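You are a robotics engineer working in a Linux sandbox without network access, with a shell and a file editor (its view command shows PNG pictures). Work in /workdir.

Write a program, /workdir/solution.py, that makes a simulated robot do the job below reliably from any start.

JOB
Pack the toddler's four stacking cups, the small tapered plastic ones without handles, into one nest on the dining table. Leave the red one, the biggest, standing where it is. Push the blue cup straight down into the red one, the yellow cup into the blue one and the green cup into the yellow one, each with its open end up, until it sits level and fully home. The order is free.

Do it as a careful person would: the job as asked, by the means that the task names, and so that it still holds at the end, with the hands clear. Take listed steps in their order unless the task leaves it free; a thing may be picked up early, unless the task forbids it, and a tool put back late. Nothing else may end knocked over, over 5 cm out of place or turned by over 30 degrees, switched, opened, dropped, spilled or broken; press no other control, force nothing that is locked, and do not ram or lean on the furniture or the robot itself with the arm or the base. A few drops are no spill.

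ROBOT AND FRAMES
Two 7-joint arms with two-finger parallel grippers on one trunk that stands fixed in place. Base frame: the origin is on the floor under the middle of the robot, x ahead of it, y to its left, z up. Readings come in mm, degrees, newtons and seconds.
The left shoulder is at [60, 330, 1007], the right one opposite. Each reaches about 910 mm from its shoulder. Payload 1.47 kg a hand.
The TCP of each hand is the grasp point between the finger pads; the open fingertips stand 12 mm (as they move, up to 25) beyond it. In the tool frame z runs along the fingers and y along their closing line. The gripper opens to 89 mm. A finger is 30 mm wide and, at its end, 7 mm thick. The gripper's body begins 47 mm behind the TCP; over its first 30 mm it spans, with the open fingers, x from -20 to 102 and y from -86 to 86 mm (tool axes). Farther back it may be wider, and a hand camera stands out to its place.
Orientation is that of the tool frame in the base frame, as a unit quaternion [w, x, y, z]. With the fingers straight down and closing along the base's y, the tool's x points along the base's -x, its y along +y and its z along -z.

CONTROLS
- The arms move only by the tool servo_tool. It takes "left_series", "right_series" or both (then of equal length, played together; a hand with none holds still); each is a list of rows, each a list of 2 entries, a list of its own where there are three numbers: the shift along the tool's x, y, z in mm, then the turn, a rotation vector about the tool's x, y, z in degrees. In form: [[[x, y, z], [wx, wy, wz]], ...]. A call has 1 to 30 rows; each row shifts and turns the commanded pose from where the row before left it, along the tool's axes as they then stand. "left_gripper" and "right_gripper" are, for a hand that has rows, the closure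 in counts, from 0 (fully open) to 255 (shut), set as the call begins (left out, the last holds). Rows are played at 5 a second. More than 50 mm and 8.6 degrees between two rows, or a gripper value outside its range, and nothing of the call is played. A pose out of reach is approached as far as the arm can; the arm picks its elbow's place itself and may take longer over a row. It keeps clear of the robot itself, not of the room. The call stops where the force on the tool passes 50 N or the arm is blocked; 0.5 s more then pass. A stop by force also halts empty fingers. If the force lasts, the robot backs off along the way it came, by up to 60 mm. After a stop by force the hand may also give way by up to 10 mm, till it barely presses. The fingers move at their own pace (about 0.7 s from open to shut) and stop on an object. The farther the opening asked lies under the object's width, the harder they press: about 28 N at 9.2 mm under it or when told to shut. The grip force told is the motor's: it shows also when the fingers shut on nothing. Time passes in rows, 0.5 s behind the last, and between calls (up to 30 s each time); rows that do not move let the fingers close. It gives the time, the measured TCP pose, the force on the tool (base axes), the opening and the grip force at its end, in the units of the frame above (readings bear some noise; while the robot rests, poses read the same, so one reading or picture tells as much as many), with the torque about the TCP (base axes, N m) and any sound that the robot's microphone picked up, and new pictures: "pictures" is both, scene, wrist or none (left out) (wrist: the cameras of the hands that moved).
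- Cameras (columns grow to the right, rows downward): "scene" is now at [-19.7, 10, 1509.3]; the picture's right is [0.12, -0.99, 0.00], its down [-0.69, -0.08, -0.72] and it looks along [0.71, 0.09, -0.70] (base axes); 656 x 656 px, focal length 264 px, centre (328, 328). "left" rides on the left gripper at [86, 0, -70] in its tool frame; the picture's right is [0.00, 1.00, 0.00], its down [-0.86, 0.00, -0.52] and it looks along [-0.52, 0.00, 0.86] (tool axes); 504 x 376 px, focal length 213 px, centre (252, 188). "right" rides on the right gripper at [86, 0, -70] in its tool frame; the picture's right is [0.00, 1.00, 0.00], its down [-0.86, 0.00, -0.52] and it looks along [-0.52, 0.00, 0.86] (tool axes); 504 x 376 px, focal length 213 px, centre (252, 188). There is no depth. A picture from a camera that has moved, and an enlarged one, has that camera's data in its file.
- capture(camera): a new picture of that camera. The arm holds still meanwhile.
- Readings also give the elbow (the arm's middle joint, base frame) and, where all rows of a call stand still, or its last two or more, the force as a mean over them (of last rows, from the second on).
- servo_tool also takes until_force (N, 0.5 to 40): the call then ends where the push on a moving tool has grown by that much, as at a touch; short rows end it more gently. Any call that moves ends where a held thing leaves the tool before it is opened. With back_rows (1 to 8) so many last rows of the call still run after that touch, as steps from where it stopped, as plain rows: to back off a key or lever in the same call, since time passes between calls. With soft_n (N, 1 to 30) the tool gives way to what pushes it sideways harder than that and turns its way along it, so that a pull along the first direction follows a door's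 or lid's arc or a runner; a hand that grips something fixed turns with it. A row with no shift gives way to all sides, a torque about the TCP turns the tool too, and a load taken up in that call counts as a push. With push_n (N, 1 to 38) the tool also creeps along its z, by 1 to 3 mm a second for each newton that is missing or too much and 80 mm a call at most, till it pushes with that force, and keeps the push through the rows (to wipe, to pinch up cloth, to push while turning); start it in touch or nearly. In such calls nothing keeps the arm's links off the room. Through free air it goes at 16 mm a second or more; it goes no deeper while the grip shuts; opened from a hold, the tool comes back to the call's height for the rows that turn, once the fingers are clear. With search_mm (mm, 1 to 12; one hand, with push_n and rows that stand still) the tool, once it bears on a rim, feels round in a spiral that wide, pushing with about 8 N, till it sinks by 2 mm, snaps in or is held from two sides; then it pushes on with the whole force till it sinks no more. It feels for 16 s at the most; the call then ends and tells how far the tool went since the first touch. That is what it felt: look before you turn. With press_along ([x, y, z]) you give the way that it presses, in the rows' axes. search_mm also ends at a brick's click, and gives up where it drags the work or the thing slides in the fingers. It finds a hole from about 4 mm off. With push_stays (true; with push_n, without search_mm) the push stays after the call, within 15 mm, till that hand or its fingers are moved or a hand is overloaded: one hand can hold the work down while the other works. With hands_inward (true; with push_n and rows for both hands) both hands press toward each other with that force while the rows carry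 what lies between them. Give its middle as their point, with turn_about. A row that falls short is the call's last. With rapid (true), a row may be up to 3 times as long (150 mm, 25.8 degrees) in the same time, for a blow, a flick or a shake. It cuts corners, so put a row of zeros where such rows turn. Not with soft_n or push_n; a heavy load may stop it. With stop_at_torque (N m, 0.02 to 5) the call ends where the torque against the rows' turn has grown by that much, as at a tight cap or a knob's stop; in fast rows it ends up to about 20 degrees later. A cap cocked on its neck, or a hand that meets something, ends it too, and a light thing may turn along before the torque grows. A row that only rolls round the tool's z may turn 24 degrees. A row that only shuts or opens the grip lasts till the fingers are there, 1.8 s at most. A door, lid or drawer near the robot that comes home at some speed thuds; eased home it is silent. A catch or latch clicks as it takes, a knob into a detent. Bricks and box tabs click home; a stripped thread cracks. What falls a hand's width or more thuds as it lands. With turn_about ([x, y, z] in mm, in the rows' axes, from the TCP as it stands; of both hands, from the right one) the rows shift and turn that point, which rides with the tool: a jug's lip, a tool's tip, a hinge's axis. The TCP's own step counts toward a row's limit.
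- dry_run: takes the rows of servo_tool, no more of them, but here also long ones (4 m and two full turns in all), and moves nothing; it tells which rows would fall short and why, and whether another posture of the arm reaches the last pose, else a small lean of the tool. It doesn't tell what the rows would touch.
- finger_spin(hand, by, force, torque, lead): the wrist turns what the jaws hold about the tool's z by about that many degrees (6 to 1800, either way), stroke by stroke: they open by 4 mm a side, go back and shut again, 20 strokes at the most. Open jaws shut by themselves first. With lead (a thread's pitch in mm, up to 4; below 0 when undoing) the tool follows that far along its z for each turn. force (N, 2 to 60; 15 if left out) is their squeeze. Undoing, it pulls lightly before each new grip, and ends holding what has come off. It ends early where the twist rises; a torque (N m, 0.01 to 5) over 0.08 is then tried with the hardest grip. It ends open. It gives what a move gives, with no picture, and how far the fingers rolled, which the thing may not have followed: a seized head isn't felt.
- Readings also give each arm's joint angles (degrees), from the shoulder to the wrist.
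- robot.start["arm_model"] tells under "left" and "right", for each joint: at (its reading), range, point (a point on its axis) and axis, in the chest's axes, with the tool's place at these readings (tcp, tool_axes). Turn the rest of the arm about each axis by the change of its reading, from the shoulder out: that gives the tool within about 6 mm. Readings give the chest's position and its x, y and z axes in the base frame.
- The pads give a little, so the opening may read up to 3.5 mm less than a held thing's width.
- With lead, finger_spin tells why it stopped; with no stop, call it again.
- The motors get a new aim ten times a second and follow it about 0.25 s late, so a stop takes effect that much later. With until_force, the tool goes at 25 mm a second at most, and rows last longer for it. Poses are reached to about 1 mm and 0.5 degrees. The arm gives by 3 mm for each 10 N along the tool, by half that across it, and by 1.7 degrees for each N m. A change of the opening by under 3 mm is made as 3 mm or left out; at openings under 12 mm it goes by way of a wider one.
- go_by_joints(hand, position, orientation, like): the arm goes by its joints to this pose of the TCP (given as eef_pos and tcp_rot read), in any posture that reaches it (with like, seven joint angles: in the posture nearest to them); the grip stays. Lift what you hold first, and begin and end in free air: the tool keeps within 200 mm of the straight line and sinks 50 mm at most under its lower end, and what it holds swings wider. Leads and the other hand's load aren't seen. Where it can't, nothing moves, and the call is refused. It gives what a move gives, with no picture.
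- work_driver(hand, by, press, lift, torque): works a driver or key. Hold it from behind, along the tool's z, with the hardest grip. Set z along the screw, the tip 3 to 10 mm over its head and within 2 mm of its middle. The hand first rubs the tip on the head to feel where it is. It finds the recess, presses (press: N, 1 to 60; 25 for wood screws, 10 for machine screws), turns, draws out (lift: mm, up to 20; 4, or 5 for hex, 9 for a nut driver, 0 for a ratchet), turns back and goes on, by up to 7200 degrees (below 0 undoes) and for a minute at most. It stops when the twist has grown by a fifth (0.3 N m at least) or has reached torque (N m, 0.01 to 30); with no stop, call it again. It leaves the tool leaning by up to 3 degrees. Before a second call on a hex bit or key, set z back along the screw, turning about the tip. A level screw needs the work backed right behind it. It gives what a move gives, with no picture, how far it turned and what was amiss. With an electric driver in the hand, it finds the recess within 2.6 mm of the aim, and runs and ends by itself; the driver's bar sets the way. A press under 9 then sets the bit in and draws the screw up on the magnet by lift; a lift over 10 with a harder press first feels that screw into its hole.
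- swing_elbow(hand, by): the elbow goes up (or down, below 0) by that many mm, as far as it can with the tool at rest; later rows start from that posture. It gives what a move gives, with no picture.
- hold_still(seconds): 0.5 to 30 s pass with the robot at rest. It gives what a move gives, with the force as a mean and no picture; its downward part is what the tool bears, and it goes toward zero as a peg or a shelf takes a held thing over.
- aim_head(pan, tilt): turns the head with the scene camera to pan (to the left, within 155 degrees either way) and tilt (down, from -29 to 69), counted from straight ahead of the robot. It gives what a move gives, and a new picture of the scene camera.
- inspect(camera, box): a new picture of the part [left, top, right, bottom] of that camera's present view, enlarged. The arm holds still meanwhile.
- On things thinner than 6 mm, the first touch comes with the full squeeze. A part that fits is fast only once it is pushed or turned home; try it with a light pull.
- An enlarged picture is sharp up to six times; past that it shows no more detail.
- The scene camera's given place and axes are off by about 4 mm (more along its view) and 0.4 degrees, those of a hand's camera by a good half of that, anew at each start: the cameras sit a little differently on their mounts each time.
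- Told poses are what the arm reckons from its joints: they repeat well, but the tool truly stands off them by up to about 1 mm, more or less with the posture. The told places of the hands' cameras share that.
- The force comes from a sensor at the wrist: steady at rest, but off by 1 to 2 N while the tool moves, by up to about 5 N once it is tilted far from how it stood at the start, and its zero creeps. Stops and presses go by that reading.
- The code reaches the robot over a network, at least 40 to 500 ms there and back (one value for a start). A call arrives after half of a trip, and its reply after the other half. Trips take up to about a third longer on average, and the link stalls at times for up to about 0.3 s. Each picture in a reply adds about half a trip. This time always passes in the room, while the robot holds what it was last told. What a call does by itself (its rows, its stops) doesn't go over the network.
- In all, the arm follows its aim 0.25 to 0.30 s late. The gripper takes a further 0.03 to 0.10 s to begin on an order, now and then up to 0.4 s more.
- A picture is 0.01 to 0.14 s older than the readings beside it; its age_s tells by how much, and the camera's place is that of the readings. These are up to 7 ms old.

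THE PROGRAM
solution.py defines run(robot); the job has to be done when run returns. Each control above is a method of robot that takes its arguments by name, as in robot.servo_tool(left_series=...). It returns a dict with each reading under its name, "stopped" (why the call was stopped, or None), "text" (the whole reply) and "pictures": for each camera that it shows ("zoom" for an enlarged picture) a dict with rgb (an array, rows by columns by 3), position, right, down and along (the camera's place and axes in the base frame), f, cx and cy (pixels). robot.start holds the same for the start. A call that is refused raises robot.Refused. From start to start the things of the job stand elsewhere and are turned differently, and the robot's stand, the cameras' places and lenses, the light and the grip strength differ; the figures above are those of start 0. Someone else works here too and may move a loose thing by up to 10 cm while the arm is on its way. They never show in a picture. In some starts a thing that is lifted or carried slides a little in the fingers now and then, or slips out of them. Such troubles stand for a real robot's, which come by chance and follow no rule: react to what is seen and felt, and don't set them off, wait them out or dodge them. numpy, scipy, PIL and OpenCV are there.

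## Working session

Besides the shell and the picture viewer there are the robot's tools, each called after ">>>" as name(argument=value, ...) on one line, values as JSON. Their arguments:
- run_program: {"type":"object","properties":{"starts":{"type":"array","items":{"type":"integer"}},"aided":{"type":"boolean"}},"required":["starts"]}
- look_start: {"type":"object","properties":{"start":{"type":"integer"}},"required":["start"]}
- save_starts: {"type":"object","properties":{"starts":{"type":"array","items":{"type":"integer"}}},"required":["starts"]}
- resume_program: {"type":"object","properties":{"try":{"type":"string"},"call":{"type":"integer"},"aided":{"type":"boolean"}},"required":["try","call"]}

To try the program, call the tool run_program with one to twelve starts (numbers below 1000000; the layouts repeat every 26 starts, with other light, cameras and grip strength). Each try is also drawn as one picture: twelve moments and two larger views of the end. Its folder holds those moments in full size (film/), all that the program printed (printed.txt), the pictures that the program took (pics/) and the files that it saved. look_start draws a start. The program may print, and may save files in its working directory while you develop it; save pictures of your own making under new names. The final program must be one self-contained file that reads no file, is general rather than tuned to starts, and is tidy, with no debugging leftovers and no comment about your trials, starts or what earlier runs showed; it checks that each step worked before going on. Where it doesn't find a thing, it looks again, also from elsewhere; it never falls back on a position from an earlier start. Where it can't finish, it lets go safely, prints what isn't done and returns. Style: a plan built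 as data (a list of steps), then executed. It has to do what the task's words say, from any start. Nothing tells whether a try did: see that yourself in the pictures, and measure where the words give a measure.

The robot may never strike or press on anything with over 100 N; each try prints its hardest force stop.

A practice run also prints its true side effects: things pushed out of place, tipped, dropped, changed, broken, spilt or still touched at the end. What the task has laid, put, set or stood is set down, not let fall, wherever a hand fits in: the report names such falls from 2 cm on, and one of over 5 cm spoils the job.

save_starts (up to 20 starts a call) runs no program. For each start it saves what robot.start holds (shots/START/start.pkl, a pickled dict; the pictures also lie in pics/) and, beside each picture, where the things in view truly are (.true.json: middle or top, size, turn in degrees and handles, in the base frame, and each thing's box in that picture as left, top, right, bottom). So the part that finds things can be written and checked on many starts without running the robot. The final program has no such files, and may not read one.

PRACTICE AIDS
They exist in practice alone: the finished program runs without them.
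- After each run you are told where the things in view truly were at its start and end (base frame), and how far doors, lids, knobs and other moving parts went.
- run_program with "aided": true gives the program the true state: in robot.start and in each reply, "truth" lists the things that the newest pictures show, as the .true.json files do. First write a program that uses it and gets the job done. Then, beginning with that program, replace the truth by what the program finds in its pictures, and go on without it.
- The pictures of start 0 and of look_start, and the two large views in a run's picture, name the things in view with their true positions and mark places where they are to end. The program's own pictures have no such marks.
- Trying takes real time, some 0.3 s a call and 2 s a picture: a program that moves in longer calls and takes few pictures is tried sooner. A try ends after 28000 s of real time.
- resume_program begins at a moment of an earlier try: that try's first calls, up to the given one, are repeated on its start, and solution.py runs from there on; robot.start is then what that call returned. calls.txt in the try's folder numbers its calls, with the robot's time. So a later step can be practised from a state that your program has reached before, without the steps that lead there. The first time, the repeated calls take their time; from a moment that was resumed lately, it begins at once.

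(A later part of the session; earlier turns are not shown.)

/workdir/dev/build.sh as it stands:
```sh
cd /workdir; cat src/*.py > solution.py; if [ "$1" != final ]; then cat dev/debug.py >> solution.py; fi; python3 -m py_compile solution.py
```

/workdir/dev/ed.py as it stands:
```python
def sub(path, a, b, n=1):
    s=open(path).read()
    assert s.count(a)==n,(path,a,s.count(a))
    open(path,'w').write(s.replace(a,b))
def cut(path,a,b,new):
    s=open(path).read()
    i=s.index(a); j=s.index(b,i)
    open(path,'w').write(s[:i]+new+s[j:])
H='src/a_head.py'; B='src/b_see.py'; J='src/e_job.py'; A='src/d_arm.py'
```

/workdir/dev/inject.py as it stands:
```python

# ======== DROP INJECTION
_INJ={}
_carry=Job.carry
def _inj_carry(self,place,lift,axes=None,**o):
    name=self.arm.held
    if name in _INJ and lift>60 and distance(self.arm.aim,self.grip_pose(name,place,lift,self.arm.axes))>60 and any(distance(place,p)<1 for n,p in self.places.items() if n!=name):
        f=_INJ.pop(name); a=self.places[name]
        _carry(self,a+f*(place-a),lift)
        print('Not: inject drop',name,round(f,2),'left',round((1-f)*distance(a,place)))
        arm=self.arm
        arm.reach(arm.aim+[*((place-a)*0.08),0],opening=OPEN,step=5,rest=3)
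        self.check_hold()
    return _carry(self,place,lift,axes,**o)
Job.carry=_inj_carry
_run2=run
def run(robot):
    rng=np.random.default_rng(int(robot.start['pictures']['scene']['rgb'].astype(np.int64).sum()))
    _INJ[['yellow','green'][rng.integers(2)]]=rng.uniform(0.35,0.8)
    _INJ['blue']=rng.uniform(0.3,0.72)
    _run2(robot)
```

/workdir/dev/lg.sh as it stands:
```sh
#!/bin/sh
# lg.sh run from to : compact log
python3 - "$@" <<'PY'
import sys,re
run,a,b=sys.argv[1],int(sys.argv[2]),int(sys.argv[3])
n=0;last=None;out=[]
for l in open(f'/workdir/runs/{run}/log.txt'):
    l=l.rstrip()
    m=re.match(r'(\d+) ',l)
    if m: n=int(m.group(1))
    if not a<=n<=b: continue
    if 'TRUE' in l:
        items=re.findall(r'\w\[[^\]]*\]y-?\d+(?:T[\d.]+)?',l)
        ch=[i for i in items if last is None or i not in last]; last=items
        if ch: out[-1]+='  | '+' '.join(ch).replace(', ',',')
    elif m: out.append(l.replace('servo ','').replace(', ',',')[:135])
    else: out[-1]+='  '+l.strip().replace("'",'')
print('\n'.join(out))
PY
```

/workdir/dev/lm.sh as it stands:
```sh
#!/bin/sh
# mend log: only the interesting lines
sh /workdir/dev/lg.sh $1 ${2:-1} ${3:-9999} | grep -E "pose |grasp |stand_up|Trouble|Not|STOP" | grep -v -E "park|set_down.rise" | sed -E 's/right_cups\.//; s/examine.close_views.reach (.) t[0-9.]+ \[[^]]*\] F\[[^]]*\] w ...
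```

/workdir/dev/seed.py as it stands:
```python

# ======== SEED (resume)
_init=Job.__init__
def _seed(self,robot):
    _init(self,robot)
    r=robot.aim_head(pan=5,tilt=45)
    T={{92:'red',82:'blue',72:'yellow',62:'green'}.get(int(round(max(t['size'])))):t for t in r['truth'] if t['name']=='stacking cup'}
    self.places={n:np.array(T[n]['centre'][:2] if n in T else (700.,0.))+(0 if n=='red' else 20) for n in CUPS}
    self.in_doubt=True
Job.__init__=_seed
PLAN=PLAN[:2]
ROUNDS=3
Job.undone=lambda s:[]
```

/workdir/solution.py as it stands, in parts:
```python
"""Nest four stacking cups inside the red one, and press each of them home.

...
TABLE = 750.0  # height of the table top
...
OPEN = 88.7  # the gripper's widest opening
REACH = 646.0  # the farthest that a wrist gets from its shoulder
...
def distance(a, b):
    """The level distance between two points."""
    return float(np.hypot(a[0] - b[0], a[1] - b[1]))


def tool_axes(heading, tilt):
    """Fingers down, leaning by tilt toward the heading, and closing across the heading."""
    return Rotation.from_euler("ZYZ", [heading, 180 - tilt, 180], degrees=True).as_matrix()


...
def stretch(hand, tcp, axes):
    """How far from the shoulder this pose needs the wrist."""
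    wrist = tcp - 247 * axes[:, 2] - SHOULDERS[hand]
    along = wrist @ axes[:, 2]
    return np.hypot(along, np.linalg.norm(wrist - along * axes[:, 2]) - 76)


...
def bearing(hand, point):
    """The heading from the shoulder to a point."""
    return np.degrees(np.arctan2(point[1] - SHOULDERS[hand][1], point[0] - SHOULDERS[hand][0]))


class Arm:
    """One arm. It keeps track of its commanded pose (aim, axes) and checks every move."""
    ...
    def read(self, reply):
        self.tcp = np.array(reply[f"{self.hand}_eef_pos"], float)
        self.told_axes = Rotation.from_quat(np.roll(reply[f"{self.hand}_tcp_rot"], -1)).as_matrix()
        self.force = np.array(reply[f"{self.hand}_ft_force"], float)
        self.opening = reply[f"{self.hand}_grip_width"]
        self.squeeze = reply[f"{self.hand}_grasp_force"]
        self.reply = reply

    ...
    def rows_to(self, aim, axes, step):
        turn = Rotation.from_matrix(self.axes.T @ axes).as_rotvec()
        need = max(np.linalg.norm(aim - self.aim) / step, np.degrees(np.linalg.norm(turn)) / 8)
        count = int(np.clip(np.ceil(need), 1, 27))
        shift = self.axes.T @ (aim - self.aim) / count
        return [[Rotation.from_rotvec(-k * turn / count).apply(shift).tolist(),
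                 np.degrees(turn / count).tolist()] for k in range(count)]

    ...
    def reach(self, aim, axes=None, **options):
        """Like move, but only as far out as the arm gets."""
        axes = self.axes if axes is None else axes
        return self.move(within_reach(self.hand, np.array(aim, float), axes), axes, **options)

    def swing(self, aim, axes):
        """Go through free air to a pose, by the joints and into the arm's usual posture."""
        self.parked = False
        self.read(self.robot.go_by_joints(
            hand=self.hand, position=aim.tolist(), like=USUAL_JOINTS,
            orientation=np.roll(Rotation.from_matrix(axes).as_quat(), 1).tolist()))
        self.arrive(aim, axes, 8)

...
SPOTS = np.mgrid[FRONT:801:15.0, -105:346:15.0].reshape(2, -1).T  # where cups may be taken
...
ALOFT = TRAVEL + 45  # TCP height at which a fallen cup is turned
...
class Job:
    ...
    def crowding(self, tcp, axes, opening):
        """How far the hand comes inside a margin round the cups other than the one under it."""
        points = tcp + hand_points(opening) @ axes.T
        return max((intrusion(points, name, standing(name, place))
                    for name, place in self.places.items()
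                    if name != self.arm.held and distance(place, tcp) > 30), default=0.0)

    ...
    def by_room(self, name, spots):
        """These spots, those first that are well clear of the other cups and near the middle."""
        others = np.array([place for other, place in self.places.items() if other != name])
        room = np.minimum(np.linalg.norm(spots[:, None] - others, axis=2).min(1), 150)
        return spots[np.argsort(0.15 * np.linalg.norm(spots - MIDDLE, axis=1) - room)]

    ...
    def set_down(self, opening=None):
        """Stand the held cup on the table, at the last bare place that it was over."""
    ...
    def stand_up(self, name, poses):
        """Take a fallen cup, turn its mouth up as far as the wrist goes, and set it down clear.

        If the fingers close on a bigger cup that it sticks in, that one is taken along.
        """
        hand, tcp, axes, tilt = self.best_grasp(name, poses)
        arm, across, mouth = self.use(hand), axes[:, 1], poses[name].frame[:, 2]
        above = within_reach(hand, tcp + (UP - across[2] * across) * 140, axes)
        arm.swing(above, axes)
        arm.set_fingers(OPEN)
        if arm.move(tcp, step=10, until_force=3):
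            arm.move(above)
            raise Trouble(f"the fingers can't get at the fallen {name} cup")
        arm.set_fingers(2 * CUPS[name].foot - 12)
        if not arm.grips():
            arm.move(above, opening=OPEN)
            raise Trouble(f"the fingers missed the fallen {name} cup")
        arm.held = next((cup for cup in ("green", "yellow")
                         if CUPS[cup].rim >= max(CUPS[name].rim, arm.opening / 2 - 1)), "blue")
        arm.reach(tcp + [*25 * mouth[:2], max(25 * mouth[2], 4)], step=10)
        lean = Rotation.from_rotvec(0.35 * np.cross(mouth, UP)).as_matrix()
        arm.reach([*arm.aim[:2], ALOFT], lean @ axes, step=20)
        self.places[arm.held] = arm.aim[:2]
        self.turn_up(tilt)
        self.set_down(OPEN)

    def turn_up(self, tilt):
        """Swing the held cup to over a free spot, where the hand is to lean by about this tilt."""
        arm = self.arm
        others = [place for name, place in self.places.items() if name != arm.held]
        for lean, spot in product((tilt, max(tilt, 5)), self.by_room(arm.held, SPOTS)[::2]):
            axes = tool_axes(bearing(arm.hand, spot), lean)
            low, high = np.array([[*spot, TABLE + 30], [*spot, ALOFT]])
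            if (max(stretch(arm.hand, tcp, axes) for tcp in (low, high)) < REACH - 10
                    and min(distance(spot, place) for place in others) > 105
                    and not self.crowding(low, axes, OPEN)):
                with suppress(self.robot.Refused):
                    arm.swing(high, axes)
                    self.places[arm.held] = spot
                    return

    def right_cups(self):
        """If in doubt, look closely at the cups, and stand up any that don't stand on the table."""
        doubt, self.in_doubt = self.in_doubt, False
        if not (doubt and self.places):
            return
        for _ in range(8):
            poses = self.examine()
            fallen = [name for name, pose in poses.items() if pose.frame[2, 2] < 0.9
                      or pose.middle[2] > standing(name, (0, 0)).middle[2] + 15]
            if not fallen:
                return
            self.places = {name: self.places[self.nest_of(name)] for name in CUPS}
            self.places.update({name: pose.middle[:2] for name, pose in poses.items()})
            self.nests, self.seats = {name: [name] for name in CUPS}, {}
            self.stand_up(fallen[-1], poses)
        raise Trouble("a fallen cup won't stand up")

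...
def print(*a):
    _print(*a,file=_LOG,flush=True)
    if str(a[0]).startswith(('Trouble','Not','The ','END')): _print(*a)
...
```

```bash
cd /workdir && sh dev/lm.sh 076_start144 | sed -E 's/F\[[^]]*\] //' | cut -c1-260 | head -60
```

```text
8 bring_near.pick.reach_down.reach l t19.8 [714.3,-72.3,831.7] w88.8 g0.0  | b[794,-85,775]y146  Trouble: the blue cup has shifted.
38 put_into._inj_carry.carry.reach l t76.7 [655.2,15.8,869.9] w68.7 g23.6  | y[659,12,841]y132  Not: inject drop yellow 0.66 left 34
39 put_into._inj_carry.reach l t78.3 [649.7,9.3,869.8] w88.3 g0.0  | r[754,74,778]y119 y[660,140,783]y-62T83  Trouble: the yellow cup isnt well in the fingers.
52 survey.<genexpr>.views r t102.4 [660.1,-69.6,979.8] w88.8 g0.2  see [yellow] None 0.0  see [yellow, green] None 0.0  see [yellow] None 0.0  see [yellow, green] None 0.0  Trouble: no upright yellow cup is in sight.
58 view r  pose blue [634. -16. 776.] 1.0 0.99 18 1.0
63 view l  pose yellow [654. 153. 783.] 87.0 0.86 41 0.99
66 view l  pose green [580. 133. 769.] 0.0 0.97 16 0.99  grasp yellow [670.56, 162.82, 790.35] [[0.83, 0.5, -0.25], [0.48, -0.86, -0.15], [-0.29, 0.01, -0.96]] 60 -17
67 go_by stand_up.swing l t134.7 [670.1,163.9,930.3] w88.3 g0.0 J[6.4,51.0,9.9,47.1,4.3,94.6,43.4]
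68 stand_up.set_fingers l t136.2 [670.1,163.7,930.3] w88.3 g0.0
69 stand_up l t142.5 [670.3,162.5,789.0] w88.3 g0.1
70 stand_up.set_fingers l t144.4 [670.5,162.5,790.1] w66.4 g23.7
71 stand_up.reach l t145.6 [691.5,175.3,793.0] w66.4 g23.9  | y[677,166,785]y-61T87
72 stand_up.reach l t147.9 [691.7,175.7,925.1] w66.4 g23.8  | y[680,168,912]y-69T67
73 go_by stand_up.turn_up.swing l t150.3 [754.9,-104.8,923.8] w66.4 g24.1 J[30.7,51.9,-6.7,75.1,-46.3,-10.2,  | y[758,-108,906]y-144T10
74 stand_up.set_down.lower l t155.6 [754.2,-105.0,808.4] w66.4 g23.7  | y[758,-108,790]y-144T10
75 stand_up.set_down.lower l t157.9 [754.1,-104.7,798.9] w66.4 g23.6 TOUCH  | b[635,-14,775]y156 y[758,-108,781]y-144T10
76 stand_up.set_down.let_go l t159.8 [754.1,-104.8,798.7] w88.8 g0.0  | y[759,-109,772]y-145
84 view r  pose blue [633. -15. 775.] 1.0 0.99 16 1.0
87 view r  pose yellow [ 757. -110.  773.] 2.0 0.98 20 1.0
92 view l  pose green [579. 133. 769.] 0.0 0.99 14 0.99
176 put_into._inj_carry.carry.reach l t355.5 [714.1,44.0,887.0] w81.2 g24.0  | b[712,44,850]y168 y[712,44,854]y-112 g[712,44,855]y-32  Not: inject drop blue 0.47 left 51
177 put_into._inj_carry.reach l t357.2 [720.6,48.0,886.7] w88.8 g0.0  | b[663,42,786]y109T87 r[758,76,778]y121 y[660,41,787]y-81T87 g[650,39,786]y-75T87  Trouble: the blue cup isnt well in the fingers.
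189 survey.<genexpr>.views r t379.4 [659.9,-69.7,979.8] w88.8 g0.1  see [blue] [651.4  41.3] 0.25  see [blue, yellow] [651.4  41.3] 0.25  see [blue, yellow, green] [651.4  41.3] 0.25  see [blue] [651.8  40.9] 0.21  see [blue, yellow] [651.8  40.9] 0.21  see [b
195 view l  pose blue [663.  42. 787.] 87.0 0.91 36 1.0  pose green [649.  39. 783.] 274.0 0.39 163 1.0  grasp blue [640.83, 37.89, 789.58] [[0.54, 0.2, 0.82], [0.09, -0.98, 0.18], [0.84, -0.03, -0.55]] -10 -2
198 go_by stand_up.swing r t399.6 [641.4,35.2,929.0] w88.8 g0.1 J[39.4,36.0,10.6,98.6,77.3,-33.8,-57.5]
199 stand_up.set_fingers r t401.1 [642.0,34.5,929.5] w88.8 g0.0
200 stand_up r t407.3 [641.7,38.1,789.6] w88.8 g0.0
201 stand_up.set_fingers r t409.0 [641.6,37.8,788.9] w75.6 g24.5  | b[664,42,787]y109T87 g[650,39,787]y-75T87
202 stand_up.reach r t410.3 [617.4,32.9,793.2] w75.6 g24.2  | b[640,37,792]y109T87 y[636,36,792]y-81T87 g[626,34,791]y-75T87
203 stand_up.reach r t412.3 [617.6,32.9,923.9] w75.6 g24.1  | b[638,37,914]y144T67 y[635,36,916]y-93T67 g[634,36,916]y-56T66
229 stand_up.set_down.lower r t420.6 [616.5,34.0,819.4] w75.6 g23.8  | b[637,38,810]y144T67 y[634,37,811]y-94T67 g[633,37,812]y-56T66
230 stand_up.set_down.lower r t423.6 [616.1,34.2,801.3] w75.6 g24.3 TOUCH  | b[637,38,792]y144T67 y[633,38,793]y-94T67 g[632,38,793]y-56T66
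231 stand_up.set_down.let_go r t425.3 [616.2,33.6,801.1] w88.8 g0.2  | b[620,35,786]y109T87 y[597,31,784]y-81T93 g[596,31,784]y-86T93
239 view l  pose blue [620.  35. 786.] 86.0 0.9 33 1.0  pose yellow [599.  31. 785.] 101.0 0.5 155 0.98  grasp yellow [576.89, 28.61, 785.44] [[0.48, 0.13, 0.87], [0.1, -0.99, 0.09], [0.87, 0.04, -0.49]] -10 74
242 go_by stand_up.swing r t449.3 [576.1,33.9,925.6] w88.8 g0.0 J[74.0,34.9,-22.4,111.0,80.2,-32.9,-40.1]
243 stand_up.set_fingers r t450.8 [576.3,33.7,925.5] w88.8 g0.0
244 stand_up r t457.0 [577.4,28.6,785.3] w88.8 g0.1
245 stand_up.set_fingers r t458.7 [577.0,28.8,786.1] w66.8 g23.5  | b[625,34,787]y108T89 y[600,30,787]y-85T92 g[599,30,787]y-88T92
246 stand_up.reach r t460.0 [552.7,25.6,788.9] w66.8 g23.9  | b[601,31,790]y109T89 y[576,27,789]y-85T91 g[575,27,789]y-88T91
247 stand_up.reach r t462.0 [552.4,26.3,925.2] w66.8 g23.0  | b[598,31,909]y143T69 y[574,28,918]y-92T72 g[573,28,918]y-58T72
264 stand_up.set_down.lower r t469.5 [552.6,25.8,810.5] w66.8 g24.4  | b[599,30,795]y143T69 y[575,27,803]y-92T72 g[573,27,803]y-58T72
265 stand_up.set_down.lower r t471.3 [553.1,26.4,804.2] w66.8 g24.0 TOUCH  | b[598,29,791]y138T72 y[575,28,797]y-92T72 g[574,28,797]y-58T72
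266 stand_up.set_down.let_go r t472.9 [552.2,26.4,805.0] w88.8 g0.1  | b[594,26,786]y115T87 y[567,19,784]y-76T92 g[561,17,783]y-80T92
274 view l  pose blue [593.  26. 786.] 87.0 0.9 33 1.0  pose yellow [568.  19. 783.] 100.0 0.48 158 0.98
277 view l  pose green [561.  18. 782.] 87.0 0.56 93 1.0  grasp yellow [545.99, 13.88, 783.71] [[0.5, 0.23, 0.83], [0.08, -0.97, 0.22], [0.86, -0.05, -0.51]] -10 73
280 go_by stand_up.swing r t501.9 [547.6,7.6,923.3] w88.8 g0.0 J[64.6,23.0,-14.3,130.9,51.4,-36.1,-16.5]
281 stand_up.set_fingers r t503.4 [547.7,7.4,923.3] w88.8 g0.1
282 stand_up r t509.7 [546.8,14.4,782.6] w88.8 g0.1
283 stand_up.set_fingers r t511.5 [546.8,14.4,782.8] w65.9 g23.6  | b[598,19,786]y106T87 y[571,17,786]y-83T92 g[561,16,785]y-87T92
284 stand_up.reach r t512.8 [522.0,8.7,788.2] w65.9 g23.8  | y[546,11,791]y-82T92 g[536,10,790]y-87T92
285 stand_up.reach r t515.1 [523.0,9.1,924.4] w65.9 g24.0  | y[547,12,919]y-91T73 g[540,11,921]y-61T73
293 stand_up.set_down.lower r t521.3 [522.8,8.4,810.6] w65.9 g23.9  | y[547,11,806]y-91T73 g[540,11,807]y-61T73
294 stand_up.set_down.lower r t524.4 [523.3,8.6,790.5] w65.9 g23.6 TOUCH  | y[547,11,786]y-91T73 g[541,11,787]y-61T73
295 stand_up.set_down.let_go r t526.1 [522.6,8.2,790.4] w88.8 g0.1  | y[537,10,782]y-85T87 g[527,8,782]y-79T87
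303 view l  pose blue [597.  19. 787.] 86.0 0.9 34 0.99
306 view l  pose yellow [536.  10. 783.] 89.0 0.83 48 1.0  pose green [526.   9. 780.] 86.0 0.5 149 0.99  grasp yellow [513.56, 7.42, 786.74] [[0.5, 0.12, 0.86], [0.11, -0.99, 0.08], [0.86, 0.05, -0.51]] -10 1
309 go_by stand_up.swing r t558.7 [513.1,14.2,926.0] w88.8 g0.0 J[-58.5,-49.4,96.8,138.9,-14.7,-10.7,69.2]
310 stand_up.set_fingers r t560.2 [513.1,14.3,926.3] w88.8 g0.1
311 stand_up r t566.6 [513.6,7.1,786.0] w88.8 g0.0
312 stand_up.set_fingers r t568.5 [513.6,7.1,786.4] w67.2 g23.7  | y[538,10,782]y-85T87 g[527,8,782]y-78T86
```

```bash
cd /workdir && sed -n '200,207p' runs/076_start144/calls.txt | cut -c1-200 && sh dev/build.sh && cat >> solution.py <<'EOF'

def run(robot):
    arm=Arm(robot,'right')
    _print(arm.tcp, arm.reply['right_joint angles'])
    for spot,lean in (((600,-90),-10),((600,0),-10),((617,33),5),((660,-60),5)):
        axes=tool_axes(bearing('right',spot),lean)
        rows=arm.rows_to(np.array([*spot,ALOFT]),axes,20)
        r=robot.dry_run(right_series=rows)
        _print(spot,lean,len(rows),r['text'][:600])
    spot=(600,-90); axes=tool_axes(bearing('right',spot),-10)
    try:
        r=robot.go_by_joints(hand='right',position=[*spot,ALOFT],orientation=np.roll(Rotation.from_matrix(axes).as_quat(), 1).tolist())
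        _print(r['text'])
    except robot.Refused as e:
        _print('refused',e)
        r=robot.servo_tool(right_series=arm.rows_to(np.array([*spot,ALOFT]),axes,20),pictures='scene')
        _print(r['text'], r.get('truth'))
EOF
```

```text
200 407.3 s servo_tool
201 409.0 s servo_tool
202 410.3 s servo_tool
203 412.3 s servo_tool
204 420.6 s servo_tool
205 423.6 s servo_tool
206 425.3 s servo_tool
207 426.5 s servo_tool
```

>>> resume_program(try="076_start144", call=203, aided=true)

```text
start 144: the program ran to its end; ended at 418 s after 6 calls; force stops 0; side effects: toycup tipped; toycup tipped; toycup tipped; toycup is still touched; picture: runs/077_start144/film.png
truly, at the start (base frame, mm): stacking cup middle [711.0, -71.0, 775.0], turned 146.0 degrees; stacking cup middle [752.0, 73.0, 778.0], turned 119.0 degrees; stacking cup middle [917.0, 143.0, 772.0], turned 152.0 degrees; stacking cup middle [581.0, 133.0, 769.0], turned -38.0 degrees
truly, at the end (base frame, mm): stacking cup middle [577.0, -20.0, 928.0], turned 122.0 degrees; stacking cup middle [754.0, 74.0, 778.0], turned 119.0 degrees; stacking cup middle [574.0, -22.0, 930.0], turned -162.0 degrees; stacking cup middle [573.0, -22.0, 931.0], turned -71.0 degrees; mug middle [912.0, -204.0, 798.0], turned -50.0 degrees
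truly, parts that move: lunch box lid turns from 0 (shut) to 130 (open) degrees: -0 at the start, -0 to -0 on the way, -0 at the end
[616.6  32.8 946.6] [24.5, 46.4, 34.8, 63.6, 123.7, -52.6, -120.3]
(600, -90) -10 7 right hand would fall short: row 3, 4, 5, 6, 7 (row 3: the arm is stretched; short by 13.0 mm and 5.0 degrees; another posture of the arm reaches the last pose)
(600, 0) -10 7 right hand would fall short: row 2, 3, 4, 5, 6, 7 (row 2: the arm is stretched; short by 2.0 mm and 3.0 degrees; another posture of the arm reaches the last pose)
(617, 33) 5 5 right hand would fall short: row 2, 3, 4, 5 (row 2: the arm is stretched; short by 2.0 mm and 4.0 degrees; another posture of the arm reaches the last pose)
(660, -60) 5 6 right hand would fall short: row 3, 4, 5, 6 (row 3: the arm is stretched; short by 18.0 mm and 6.0 degrees; another posture of the arm reaches the last pose)
refused it found no way there; nothing moved
time_s: 418.2
left_eef_pos: [330.2, 449.7, 1079.8]
left_tcp_rot: [0.0, 0.985, -0.001, 0.174]
left_ft_force: [1.7, 0.9, -0.5]
left_torque: [-0.15, 0.23, -0.04]
left_grip_width: 88.8
left_grasp_force: 0.0
left_joint angles: [-30.0, -51.7, -1.0, 144.7, 9.9, 70.0, -32.8]
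left_elbow: [-111.8, 232.0, 1229.9]
right_eef_pos: [610.9, -6.7, 938.6]
right_tcp_rot: [-0.021, 0.974, 0.128, 0.188]
right_ft_force: [-0.1, 0.3, -0.6]
right_torque: [0.0, -0.02, -0.03]
right_grip_width: 62.0
right_grasp_force: 18.5
right_joint angles: [26.2, 64.5, 43.0, 26.0, 130.9, -76.6, -150.5]
right_elbow: [296.0, -174.0, 1098.1]
right hand out of reach, approached as far as the arm can: row 3 (row 3: the arm is stretched; short by 13.0 mm and 5.0 degrees)
right joints allow a turn about the tool's z of: [330.0, -30.0]
chest position: [0.2, -0.0, 1007.0]
chest axes: [[1.0, 0.0, 0.0], [0.0, 1.0, 0.0], [0.0, 0.0, 1.0]]
head pan, tilt: [4.9, 45.1] [{'name': 'stacking cup', 'centre': [576.0, -20.0, 927.0], 'size': [82.0, 82.0, 50.0], 'yaw': 122.0, 'tilt': 51, 'foot_top_z': [878.0, 976.0]}, {'name': 'stacking cup', 'centre': [754.0, 74.0, 778.0], 'size': [92.0, 92.0, 56.0], 'yaw': 119.0, 'tilt': 0, 'foot_top_z': [750.0, 806.0]}, {'name': 'stacking cup', 'centre': [573.0, -21.0, 930.0], 'size': [72.0, 72.0, 44.0], 'yaw': -162.0, 'tilt': 51, 'foot_top_z': [884.0, 975.0]}, {'name': 'stacking cup', 'centre': [572.0, -22.0, 931.0], 'size': [62.0, 62.0, 38.0], 'yaw': -71.0, 'tilt': 51, 'foot_top_z': [888.0, 973.0]}, {'name': 'mug', 'centre': [912.0, -204.0, 798.0], 'size': [119.0, 80.0, 95.0], 'yaw': -50.0, 'tilt': 0, 'foot_top_z': [750.0, 845.0], 'handles': [[946.0, -244.0, 804.0]]}]
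```

```bash
cd /workdir && cat > /tmp/e5.py <<'EOF'
exec(open('dev/ed.py').read())
cut(J,'''        lean = Rotation.from_rotvec(0.35''','''    def right_cups(''','''        self.places[arm.held] = arm.aim[:2]
        arm.reach([*arm.aim[:2], ALOFT], step=20)
        self.places[arm.held] = self.turn_up(tilt)
        self.set_down(OPEN)

    def can_set_down(self, spot, axes):
        """Whether the hand, so turned, has the reach and the room to set its cup down at a spot."""
        arm, (low, high) = self.arm, np.array([[*spot, TABLE + 30], [*spot, ALOFT]])
        room = min(distance(spot, place) for name, place in self.places.items() if name != arm.held)
        return (room > 105 and not self.crowding(low, axes, OPEN)
                and max(stretch(arm.hand, tcp, axes) for tcp in (low, high)) < REACH - 10)

    def turn_up(self, tilt):
        """Swing the held cup to over a free spot, with the hand at about this tilt; that spot.

        If the arm finds no way to swing, it gives a spot where the cup can be taken afresh.
        """
        arm, spots = self.arm, self.by_room(self.arm.held, SPOTS)[::2]
        for lean, spot in product((tilt, max(tilt, 5)), spots):
            axes = tool_axes(bearing(arm.hand, spot), lean)
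            if self.can_set_down(spot, axes):
                with suppress(self.robot.Refused):
                    arm.swing(np.array([*spot, ALOFT]), axes)
                    return spot
        inland = (spot for spot in spots if spot[0] > 700 and self.can_set_down(spot, arm.axes))
        return next(inland, arm.aim[:2])

''')
EOF
python3 /tmp/e5.py && sh dev/build.sh && cat dev/seed.py >> solution.py && python3 -m py_compile solution.py && grep -n "^17[5-9] \|^18[0-2] " runs/076_start144/calls.txt
```

```text
175:175 354.2 s servo_tool
176:176 355.5 s servo_tool
177:177 357.2 s servo_tool
178:178 358.6 s servo_tool
179:179 360.9 s servo_tool
180:180 362.5 s go_by_joints
181:181 363.7 s aim_head
182:182 363.9 s inspect
```

>>> resume_program(try="076_start144", call=179, aided=true)

```text
start 144: the program ran to its end; ended at 431 s after 32 calls; force stops 0; side effects: none; picture: runs/078_start144/film.png
truly, at the start (base frame, mm): stacking cup middle [711.0, -71.0, 775.0], turned 146.0 degrees; stacking cup middle [752.0, 73.0, 778.0], turned 119.0 degrees; stacking cup middle [917.0, 143.0, 772.0], turned 152.0 degrees; stacking cup middle [581.0, 133.0, 769.0], turned -38.0 degrees
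truly, at the end (base frame, mm): stacking cup middle [604.0, -108.0, 775.0], turned 124.0 degrees; stacking cup middle [754.0, 74.0, 778.0], turned 119.0 degrees; stacking cup middle [604.0, -108.0, 778.0], turned -156.0 degrees; stacking cup middle [604.0, -108.0, 779.0], turned -76.0 degrees
truly, parts that move: lunch box lid turns from 0 (shut) to 130 (open) degrees: -0 at the start, -0 to -0 on the way, -0 at the end
The four cups are nested and pressed home.
END
```

```bash
cd /workdir && sh dev/lm.sh 078_start144 | sed -E 's/F\[[^]]*\] //' | cut -c1-240; sh dev/build.sh && cat dev/inject.py >> solution.py && python3 -m py_compile solution.py
```

```text
8 view l  pose blue [630.  13. 787.] 83.0 0.89 33 1.0  pose yellow [623.  11. 783.] 82.0 0.47 96 1.0  pose green [621.  10. 783.] 81.0 0.44 102 1.0  grasp blue [608.54, 6.15, 790.36] [[0.42, 0.32, 0.85], [0.16, -0.95, 0.28], [0.89, 0.02, -0
11 go_by stand_up.swing r t382.9 [608.0,9.0,929.9] w0.0 g19.0 J[63.8,29.1,-25.3,126.6,26.3,-33.9,-1.8]
12 stand_up.set_fingers r t385.0 [607.7,9.0,929.8] w88.8 g0.1
13 stand_up r t391.2 [608.2,6.0,790.9] w88.8 g0.0
14 stand_up.set_fingers r t392.9 [608.5,5.9,791.0] w80.4 g23.9  | b[631,13,787]y110T83 y[624,11,787]y-160T83 g[622,10,787]y-73T82
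15 stand_up.reach r t394.2 [584.6,-1.5,794.2] w80.4 g24.2  | b[607,6,790]y110T83 y[600,3,791]y-160T83 g[598,2,791]y-73T82
16 stand_up.reach r t396.2 [584.6,-2.3,924.3] w80.4 g23.5  | b[607,5,920]y110T83 y[600,2,921]y-160T82 g[598,2,921]y-73T82
17 go_by stand_up.turn_up.swing r t399.4 [604.7,-105.7,925.7] w80.4 g23.8 J[21.7,34.1,1.0,74.9,-0.5,80.9,0.3  | b[608,-105,901]y122T10 y[607,-105,905]y-158T10 g[607,-105,906]y-77T10
18 stand_up.set_down.lower r t404.6 [604.8,-105.1,813.0] w80.4 g23.9  | b[608,-104,789]y122T10 y[607,-104,792]y-157T10 g[607,-104,793]y-77T10
19 stand_up.set_down.lower r t406.5 [604.7,-104.9,804.1] w80.4 g24.0 TOUCH  | b[608,-104,780]y122T9 y[607,-104,783]y-157T9 g[607,-105,785]y-77T9
20 stand_up.set_down.let_go r t408.1 [604.6,-105.2,805.2] w88.8 g0.0  | b[604,-108,775]y124 y[604,-108,778]y-156 g[604,-108,779]y-76
28 view r  pose blue [ 602. -108.  775.] 1.0 0.99 17 1.0  pose yellow [ 603. -108.  775.] 3.0 0.89 29 1.0  pose green [ 603. -108.  777.] 2.0 0.89 29 1.0
```

>>> run_program(starts=[160,161,162,163,164,165,166,167], aided=true)

```text
start 160: the program ran to its end; ended at 833 s after 378 calls; force stops 0; side effects: none; picture: runs/079_start160/film.png
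truly, at the start (base frame, mm): stacking cup middle [597.0, 41.0, 775.0], turned 14.0 degrees; stacking cup middle [841.0, -2.0, 778.0], turned -111.0 degrees; stacking cup middle [648.0, 195.0, 772.0], turned 76.0 degrees; stacking cup middle [543.0, 187.0, 769.0], turned -78.0 degrees
truly, at the end (base frame, mm): stacking cup middle [842.0, -4.0, 783.0], turned 88.0 degrees; stacking cup middle [842.0, -4.0, 778.0], turned -102.0 degrees; stacking cup middle [842.0, -4.0, 786.0], turned 33.0 degrees; stacking cup middle [842.0, -4.0, 787.0], turned -2.0 degrees
truly, parts that move: lunch box lid turns from 0 (shut) to 130 (open) degrees: -0 at the start, -0 to -0 on the way, -0 at the end
Trouble: the yellow cup has shifted.
Not: inject drop yellow 0.48 left 56
Trouble: the yellow cup isn't well in the fingers.
Trouble: no upright yellow cup is in sight.
Not: inject drop blue 0.58 left 42
Trouble: the blue cup isn't well in the fingers.
Trouble: no upright blue cup is in sight.
The four cups are nested and pressed home.
END

start 161: the program ran to its end; ended at 760 s after 375 calls; force stops 0; side effects: none; picture: runs/079_start161/film.png
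truly, at the start (base frame, mm): stacking cup middle [640.0, -27.0, 775.0], turned -142.0 degrees; stacking cup middle [805.0, 95.0, 778.0], turned 140.0 degrees; stacking cup middle [590.0, 356.0, 772.0], turned -114.0 degrees; stacking cup middle [652.0, 202.0, 769.0], turned 103.0 degrees
truly, at the end (base frame, mm): stacking cup middle [804.0, 98.0, 783.0], turned 178.0 degrees; stacking cup middle [804.0, 98.0, 778.0], turned 143.0 degrees; stacking cup middle [804.0, 98.0, 786.0], turned 168.0 degrees; stacking cup middle [804.0, 98.0, 787.0], turned 133.0 degrees
truly, parts that move: lunch box lid turns from 0 (shut) to 130 (open) degrees: -0 at the start, -0 to -0 on the way, -0 at the end
Not: inject drop green 0.38 left 59
Trouble: the green cup isn't well in the fingers.
Trouble: no upright green cup is in sight.
Not: inject drop blue 0.68 left 35
Trouble: the blue cup isn't well in the fingers.
Trouble: no upright blue cup is in sight.
The four cups are nested and pressed home.
END

start 162: the program ran to its end; ended at 712 s after 337 calls; force stops 0; side effects: none; picture: runs/079_start162/film.png
truly, at the start (base frame, mm): stacking cup middle [586.0, -60.0, 775.0], turned 18.0 degrees; stacking cup middle [812.0, 10.0, 778.0], turned -79.0 degrees; stacking cup middle [730.0, 144.0, 772.0], turned 111.0 degrees; stacking cup middle [744.0, -121.0, 769.0], turned -137.0 degrees
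truly, at the end (base frame, mm): stacking cup middle [812.0, 9.0, 783.0], turned 19.0 degrees; stacking cup middle [812.0, 9.0, 778.0], turned -81.0 degrees; stacking cup middle [812.0, 9.0, 786.0], turned -36.0 degrees; stacking cup middle [812.0, 9.0, 787.0], turned -136.0 degrees
truly, parts that move: lunch box lid turns from 0 (shut) to 130 (open) degrees: -0 at the start, -0 to -0 on the way, -0 at the end
Trouble: the yellow cup has shifted.
Not: inject drop yellow 0.56 left 40
Trouble: the yellow cup isn't well in the fingers.
Trouble: the yellow cup isn't where it was.
Not: inject drop blue 0.36 left 70
Trouble: the blue cup isn't well in the fingers.
Trouble: the blue cup isn't where it was.
The four cups are nested and pressed home.
END

start 163: the program ran to its end; ended at 656 s after 317 calls; force stops 0; side effects: none; picture: runs/079_start163/film.png
truly, at the start (base frame, mm): stacking cup middle [829.0, 70.0, 775.0], turned -118.0 degrees; stacking cup middle [839.0, -54.0, 778.0], turned -93.0 degrees; stacking cup middle [665.0, 114.0, 772.0], turned -30.0 degrees; stacking cup middle [530.0, 46.0, 769.0], turned -80.0 degrees
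truly, at the end (base frame, mm): stacking cup middle [829.0, -48.0, 783.0], turned -91.0 degrees; stacking cup middle [829.0, -48.0, 778.0], turned -81.0 degrees; stacking cup middle [829.0, -48.0, 786.0], turned 79.0 degrees; stacking cup middle [829.0, -48.0, 787.0], turned -46.0 degrees
truly, parts that move: lunch box lid turns from 0 (shut) to 130 (open) degrees: -0 at the start, -0 to -0 on the way, -0 at the end
Not: inject drop yellow 0.48 left 53
Trouble: the yellow cup isn't well in the fingers.
Trouble: the yellow cup isn't where it was.
Not: inject drop blue 0.66 left 38
Trouble: the blue cup isn't well in the fingers.
Trouble: the fingers met something too soon.
The four cups are nested and pressed home.
END

start 164: the program ran to its end; ended at 719 s after 346 calls; force stops 0; side effects: none; picture: runs/079_start164/film.png
truly, at the start (base frame, mm): stacking cup middle [756.0, -91.0, 775.0], turned -28.0 degrees; stacking cup middle [738.0, 174.0, 778.0], turned 164.0 degrees; stacking cup middle [883.0, 225.0, 772.0], turned -132.0 degrees; stacking cup middle [584.0, -131.0, 769.0], turned -78.0 degrees
truly, at the end (base frame, mm): stacking cup middle [739.0, 172.0, 784.0], turned 23.0 degrees; stacking cup middle [739.0, 172.0, 778.0], turned 168.0 degrees; stacking cup middle [739.0, 172.0, 787.0], turned -122.0 degrees; stacking cup middle [739.0, 172.0, 788.0], turned -67.0 degrees
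truly, parts that move: lunch box lid turns from 0 (shut) to 130 (open) degrees: -0 at the start, -0 to -0 on the way, -0 at the end
Not: inject drop green 0.44 left 54
Trouble: the green cup isn't well in the fingers.
Trouble: the green cup isn't where it was.
Not: inject drop blue 0.61 left 41
Trouble: the blue cup isn't well in the fingers.
Trouble: no upright blue cup is in sight.
Trouble: the left arm didn't arrive: stopped in row 7 (left hand): the held thing left the tool; the commanded pose is now the measured one.
Trouble: the left arm didn't arrive: stopped in row 1 (left hand): the held thing left the tool; the commanded pose is now the measured one.
The four cups are nested and pressed home.
END

start 165: the program ran to its end; ended at 868 s after 576 calls; force stops 0; side effects: none; picture: runs/079_start165/film.png
truly, at the start (base frame, mm): stacking cup middle [762.0, -39.0, 775.0], turned -19.0 degrees; stacking cup middle [616.0, 155.0, 778.0], turned -82.0 degrees; stacking cup middle [762.0, 226.0, 772.0], turned -127.0 degrees; stacking cup middle [552.0, -22.0, 769.0], turned -94.0 degrees
truly, at the end (base frame, mm): stacking cup middle [619.0, 158.0, 783.0], turned 65.0 degrees; stacking cup middle [619.0, 158.0, 778.0], turned -80.0 degrees; stacking cup middle [619.0, 158.0, 786.0], turned 165.0 degrees; stacking cup middle [619.0, 158.0, 788.0], turned -25.0 degrees
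truly, parts that move: lunch box lid turns from 0 (shut) to 130 (open) degrees: -0 at the start, -0 to -0 on the way, -0 at the end
Trouble: the blue cup has shifted.
Not: inject drop yellow 0.48 left 52
Trouble: the yellow cup isn't well in the fingers.
Trouble: the yellow cup isn't where it was.
Not: inject drop blue 0.42 left 64
Trouble: the blue cup isn't well in the fingers.
Trouble: no upright blue cup is in sight.
The four cups are nested and pressed home.
END

start 166: the program ran to its end; ended at 681 s after 338 calls; force stops 0; side effects: none; picture: runs/079_start166/film.png
truly, at the start (base frame, mm): stacking cup middle [859.0, -69.0, 775.0], turned 89.0 degrees; stacking cup middle [601.0, 9.0, 778.0], turned 41.0 degrees; stacking cup middle [880.0, 218.0, 772.0], turned 128.0 degrees; stacking cup middle [770.0, 201.0, 769.0], turned 8.0 degrees
truly, at the end (base frame, mm): stacking cup middle [600.0, 9.0, 783.0], turned 1.0 degrees; stacking cup middle [600.0, 9.0, 778.0], turned 36.0 degrees; stacking cup middle [600.0, 9.0, 786.0], turned -54.0 degrees; stacking cup middle [600.0, 9.0, 788.0], turned -89.0 degrees
truly, parts that move: lunch box lid turns from 0 (shut) to 130 (open) degrees: -0 at the start, -0 to -0 on the way, -0 at the end
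Not: inject drop yellow 0.6 left 40
Trouble: the yellow cup isn't well in the fingers.
Trouble: no upright yellow cup is in sight.
Not: inject drop blue 0.41 left 60
Trouble: the blue cup isn't well in the fingers.
Trouble: no upright blue cup is in sight.
The four cups are nested and pressed home.
END

start 167: the program ran to its end; ended at 520 s after 274 calls; force stops 0; side effects: none; picture: runs/079_start167/film.png
truly, at the start (base frame, mm): stacking cup middle [598.0, 137.0, 775.0], turned 10.0 degrees; stacking cup middle [855.0, 6.0, 778.0], turned 135.0 degrees; stacking cup middle [725.0, 132.0, 772.0], turned -49.0 degrees; stacking cup middle [829.0, 150.0, 769.0], turned 72.0 degrees
truly, at the end (base frame, mm): stacking cup middle [858.0, 7.0, 783.0], turned 10.0 degrees; stacking cup middle [858.0, 7.0, 778.0], turned 135.0 degrees; stacking cup middle [858.0, 7.0, 786.0], turned 0.0 degrees; stacking cup middle [858.0, 7.0, 788.0], turned 55.0 degrees
truly, parts that move: lunch box lid turns from 0 (shut) to 130 (open) degrees: -0 at the start, -0 to -0 on the way, -0 at the end
Not: inject drop yellow 0.38 left 62
Trouble: the yellow cup isn't well in the fingers.
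Trouble: no upright yellow cup is in sight.
Trouble: the left arm didn't arrive: stopped in row 5 (left hand): the held thing left the tool; the commanded pose is now the measured one.
Not: inject drop blue 0.7 left 33
Trouble: the blue cup isn't well in the fingers.
Trouble: the fingers met something too soon.
The four cups are nested and pressed home.
END
```

```bash
cd /workdir && cp -r src old/src_079 && sed -i '/^    print("pose"/d' src/b_see.py && sed -i '/^        print("grasp"/d' src/e_job.py && sh dev/build.sh final && grep -n "print(" solution.py; awk 'length>100{print FILENAME": "FNR": "length}' solution.py; grep -n -i -E "truth|open\(|pickle|import|start [0-9]|trial|debug|sleep" solution.py; python3 -m pyflakes solution.py 2>&1 | head; wc -l solution.py; sed -n '/# ---- mending/,$p' solution.py
```

```text
1142:                print(f"Trouble: {trouble}.")
1168:                print("The four cups are nested and pressed home.")
1171:            print(f"Trouble: {trouble}.")
1175:    print(f"Not done: {', '.join(job.undone()) or 'the finished nest could not be checked'}.")
5:from collections import namedtuple
6:from contextlib import suppress
7:from itertools import product, tee
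9:import cv2
10:import numpy as np
11:from scipy.ndimage import map_coordinates
12:from scipy.optimize import least_squares
13:from scipy.spatial.transform import Rotation
python3.13: No module named pyflakes
1175 solution.py
    # ---- mending

    def close_views(self, point):
        """Pictures of a point from three sides."""
        arm = self.use(min(SHOULDERS, key=lambda hand: distance(SHOULDERS[hand], point)))
        axes, pictures = tool_axes(bearing(arm.hand, point), 30), []
        for offset in VIEW_OFFSETS:
            arm.reach(point + axes @ offset, axes, opening=OPEN, rest=2, pictures="wrist")
            pictures.append(arm.picture())
        return pictures

    def examine(self):
        """The poses of the cups that aren't in another one, biggest first."""
        for arm in self.arms.values():
            arm.park()
        overview = next(self.views())
        poses = {"red": standing("red", self.places["red"])}
        middles, aimed_at, pictures = [poses["red"].middle], None, []
        for name in list(CUPS)[1:]:
            point = spot_colour(overview, name, self.places[self.nest_of(name)])
            if point is None or distance(point, MIDDLE) > 500:
                continue
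            if aimed_at is None or distance(aimed_at, point) > 60:
                aimed_at, pictures = point, self.close_views(point)
            pose = fit_pose(pictures, name, point)
            if pose:
                if np.linalg.norm(middles - pose.middle, axis=1).min() > 18:
                    poses[name] = pose
                middles.append(pose.middle)
        return poses

    def best_grasp(self, name, poses):
        """How to take a cup in any pose: the hand, its TCP and axes, and the tilt to end with."""
        cup, pose, choices = CUPS[name], poses[name], []
        shape = pose.middle + (cup_shape(name) - standing(name, (0, 0)).middle) @ pose.frame.T
        pad = fingertip(2 * cup.rim, 0) - [0, 0, 11.5]
        outside = np.vstack([hand_points(OPEN), hand_points(2 * cup.foot)])
        for side, tilt in product(range(0, 360, 10), range(-180, 180, 10)):
            axes, righted = pose.frame @ tool_axes(side, tilt), np.clip(tilt, -10, 60)
            x_rise, y_rise, z_rise = axes[2]
            if x_rise < -0.3 or abs(y_rise) > 0.6 or z_rise > -0.45:
                continue
            for hand, bite in product(SHOULDERS, (5, 18, 30)):
                tcp = pose.middle + (cup.height / 2 - bite) * pose.frame[:, 2] - axes @ pad
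                raised = max(TABLE + 5 - tcp[2] - (outside @ axes[2]).min(), 0)
                tcp, backward = tcp + raised * UP, np.cross(UP, axes[:, 1]) @ inward(hand, tcp)
                if (backward > 0.4 or ((shape - tcp) @ axes[:, 2]).min() < -44
                        or stretch(hand, tcp, axes) > REACH - 12):
                    continue
                crowding = sum(intrusion(tcp + outside @ axes.T, other, poses[other]) ** 2
                               for other in poses if other != name)
                cost = (abs(tilt - righted) + 0.3 * crowding + raised + 0.5 * bite
                        + 30 * abs(y_rise) + 20 * z_rise + 15 * backward)
                choices.append((cost, hand, tcp, axes, righted))
        if not choices:
            raise Trouble(f"the fallen {name} cup is out of reach")
        return min(choices, key=lambda choice: choice[0])[1:]

    def stand_up(self, name, poses):
        """Take a fallen cup, turn its mouth up as far as the wrist goes, and set it down clear.

        If the fingers close on a bigger cup that it sticks in, that one is taken along.
        """
        hand, tcp, axes, tilt = self.best_grasp(name, poses)
        arm, across, mouth = self.use(hand), axes[:, 1], poses[name].frame[:, 2]
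        above = within_reach(hand, tcp + (UP - across[2] * across) * 140, axes)
        arm.swing(above, axes)
        arm.set_fingers(OPEN)
        if arm.move(tcp, step=10, until_force=3):
            arm.move(above)
            raise Trouble(f"the fingers can't get at the fallen {name} cup")
        arm.set_fingers(2 * CUPS[name].foot - 12)
        if not arm.grips():
            arm.move(above, opening=OPEN)
            raise Trouble(f"the fingers missed the fallen {name} cup")
        arm.held = next((cup for cup in ("green", "yellow")
                         if CUPS[cup].rim >= max(CUPS[name].rim, arm.opening / 2 - 1)), "blue")
        arm.reach(tcp + [*25 * mouth[:2], max(25 * mouth[2], 4)], step=10)
        self.places[arm.held] = arm.aim[:2]
        arm.reach([*arm.aim[:2], ALOFT], step=20)
        self.places[arm.held] = self.turn_up(tilt)
        self.set_down(OPEN)

    def can_set_down(self, spot, axes):
        """Whether the hand, so turned, has the reach and the room to set its cup down at a spot."""
        arm, (low, high) = self.arm, np.array([[*spot, TABLE + 30], [*spot, ALOFT]])
        room = min(distance(spot, place) for name, place in self.places.items() if name != arm.held)
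        return (room > 105 and not self.crowding(low, axes, OPEN)
                and max(stretch(arm.hand, tcp, axes) for tcp in (low, high)) < REACH - 10)

    def turn_up(self, tilt):
        """Swing the held cup to over a free spot, with the hand at about this tilt; that spot.

        If the arm finds no way to swing, it gives a spot where the cup can be taken afresh.
        """
        arm, spots = self.arm, self.by_room(self.arm.held, SPOTS)[::2]
        for lean, spot in product((tilt, max(tilt, 5)), spots):
            axes = tool_axes(bearing(arm.hand, spot), lean)
            if self.can_set_down(spot, axes):
                with suppress(self.robot.Refused):
                    arm.swing(np.array([*spot, ALOFT]), axes)
                    return spot
        inland = (spot for spot in spots if spot[0] > 700 and self.can_set_down(spot, arm.axes))
        return next(inland, arm.aim[:2])

    def right_cups(self):
        """If in doubt, look closely at the cups, and stand up any that don't stand on the table."""
        doubt, self.in_doubt = self.in_doubt, False
        if not (doubt and self.places):
            return
        for _ in range(8):
            poses = self.examine()
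            fallen = [name for name, pose in poses.items() if pose.frame[2, 2] < 0.9
                      or pose.middle[2] > standing(name, (0, 0)).middle[2] + 15]
            if not fallen:
                return
            self.places = {name: self.places[self.nest_of(name)] for name in CUPS}
            self.places.update({name: pose.middle[:2] for name, pose in poses.items()})
            self.nests, self.seats = {name: [name] for name in CUPS}, {}
            self.stand_up(fallen[-1], poses)
        raise Trouble("a fallen cup won't stand up")

    def undone(self):
        return [f"the {name} cup isn't pressed home"
                for name in list(CUPS)[1:] if name not in self.seats]

    def recover(self):
        """Set down what the hand still holds, and raise the hand."""
        arm = self.arm
        for _ in range(3):
            try:
                if arm.held and arm.grips():
                    self.set_down()
                elif arm.held:
                    self.bites[arm.held] = min(self.bites[arm.held] + 1.5, 16)
                    for name in self.nests[arm.held]:
                        self.seats.pop(name, None)
                    self.let_go()
                arm.rise()
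                return
            except (Trouble, self.robot.Refused) as trouble:
                print(f"Trouble: {trouble}.")


Step = namedtuple("Step", "action cups")
PLAN = [
    Step(Job.right_cups, ()),
    Step(Job.survey, ()),
    Step(Job.bring_near, ("blue",)),
    Step(Job.put_into, ("yellow", "blue")),
    Step(Job.push_home, ("yellow",)),
    Step(Job.put_into, ("green", "yellow")),
    Step(Job.push_home, ("green",)),
    Step(Job.put_into, ("blue", "red")),
    Step(Job.push_home, ("blue",)),
    Step(Job.survey, ()),
]
ROUNDS = 20  # after a trouble the plan is gone through again; each step skips what is done


def run(robot):
    job, last = Job(robot), None
    for _ in range(ROUNDS):
        try:
            for step in PLAN:
                step.action(job, *step.cups)
            if not job.undone():
                print("The four cups are nested and pressed home.")
                return
        except (Trouble, robot.Refused) as trouble:
            print(f"Trouble: {trouble}.")
            job.in_doubt = isinstance(trouble, Astray) or str(trouble) == last
            last = str(trouble)
            job.recover()
    print(f"Not done: {', '.join(job.undone()) or 'the finished nest could not be checked'}.")
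```

```bash
cd /workdir && python3 - <<'EOF'
exec(open('dev/ed.py').read())
sub(H,'"""Nest four stacking cups inside the red one, and press each of them home.','"""Pack four stacking cups into one nest where the red one stands, and press each cup home.')
EOF
sh dev/build.sh final && python3 - <<'EOF'
import ast,re
s=open('/workdir/solution.py').read(); t=ast.parse(s)
names=[n.name for n in ast.walk(t) if isinstance(n,(ast.FunctionDef,ast.ClassDef))]+[x.id for n in t.body if isinstance(n,ast.Assign) for y in n.targets for x in ast.walk(y) if isinstance(x,ast.Name)]
print('used once only:',[n for n in names if len(re.findall(r'\b'+n+r'\b',s))<2])
EOF
cp solution.py old/solution_080.py; md5sum solution.py
```

```text
used once only: []
7693113a2decb7ecdfc1c7c541df1747  solution.py
```

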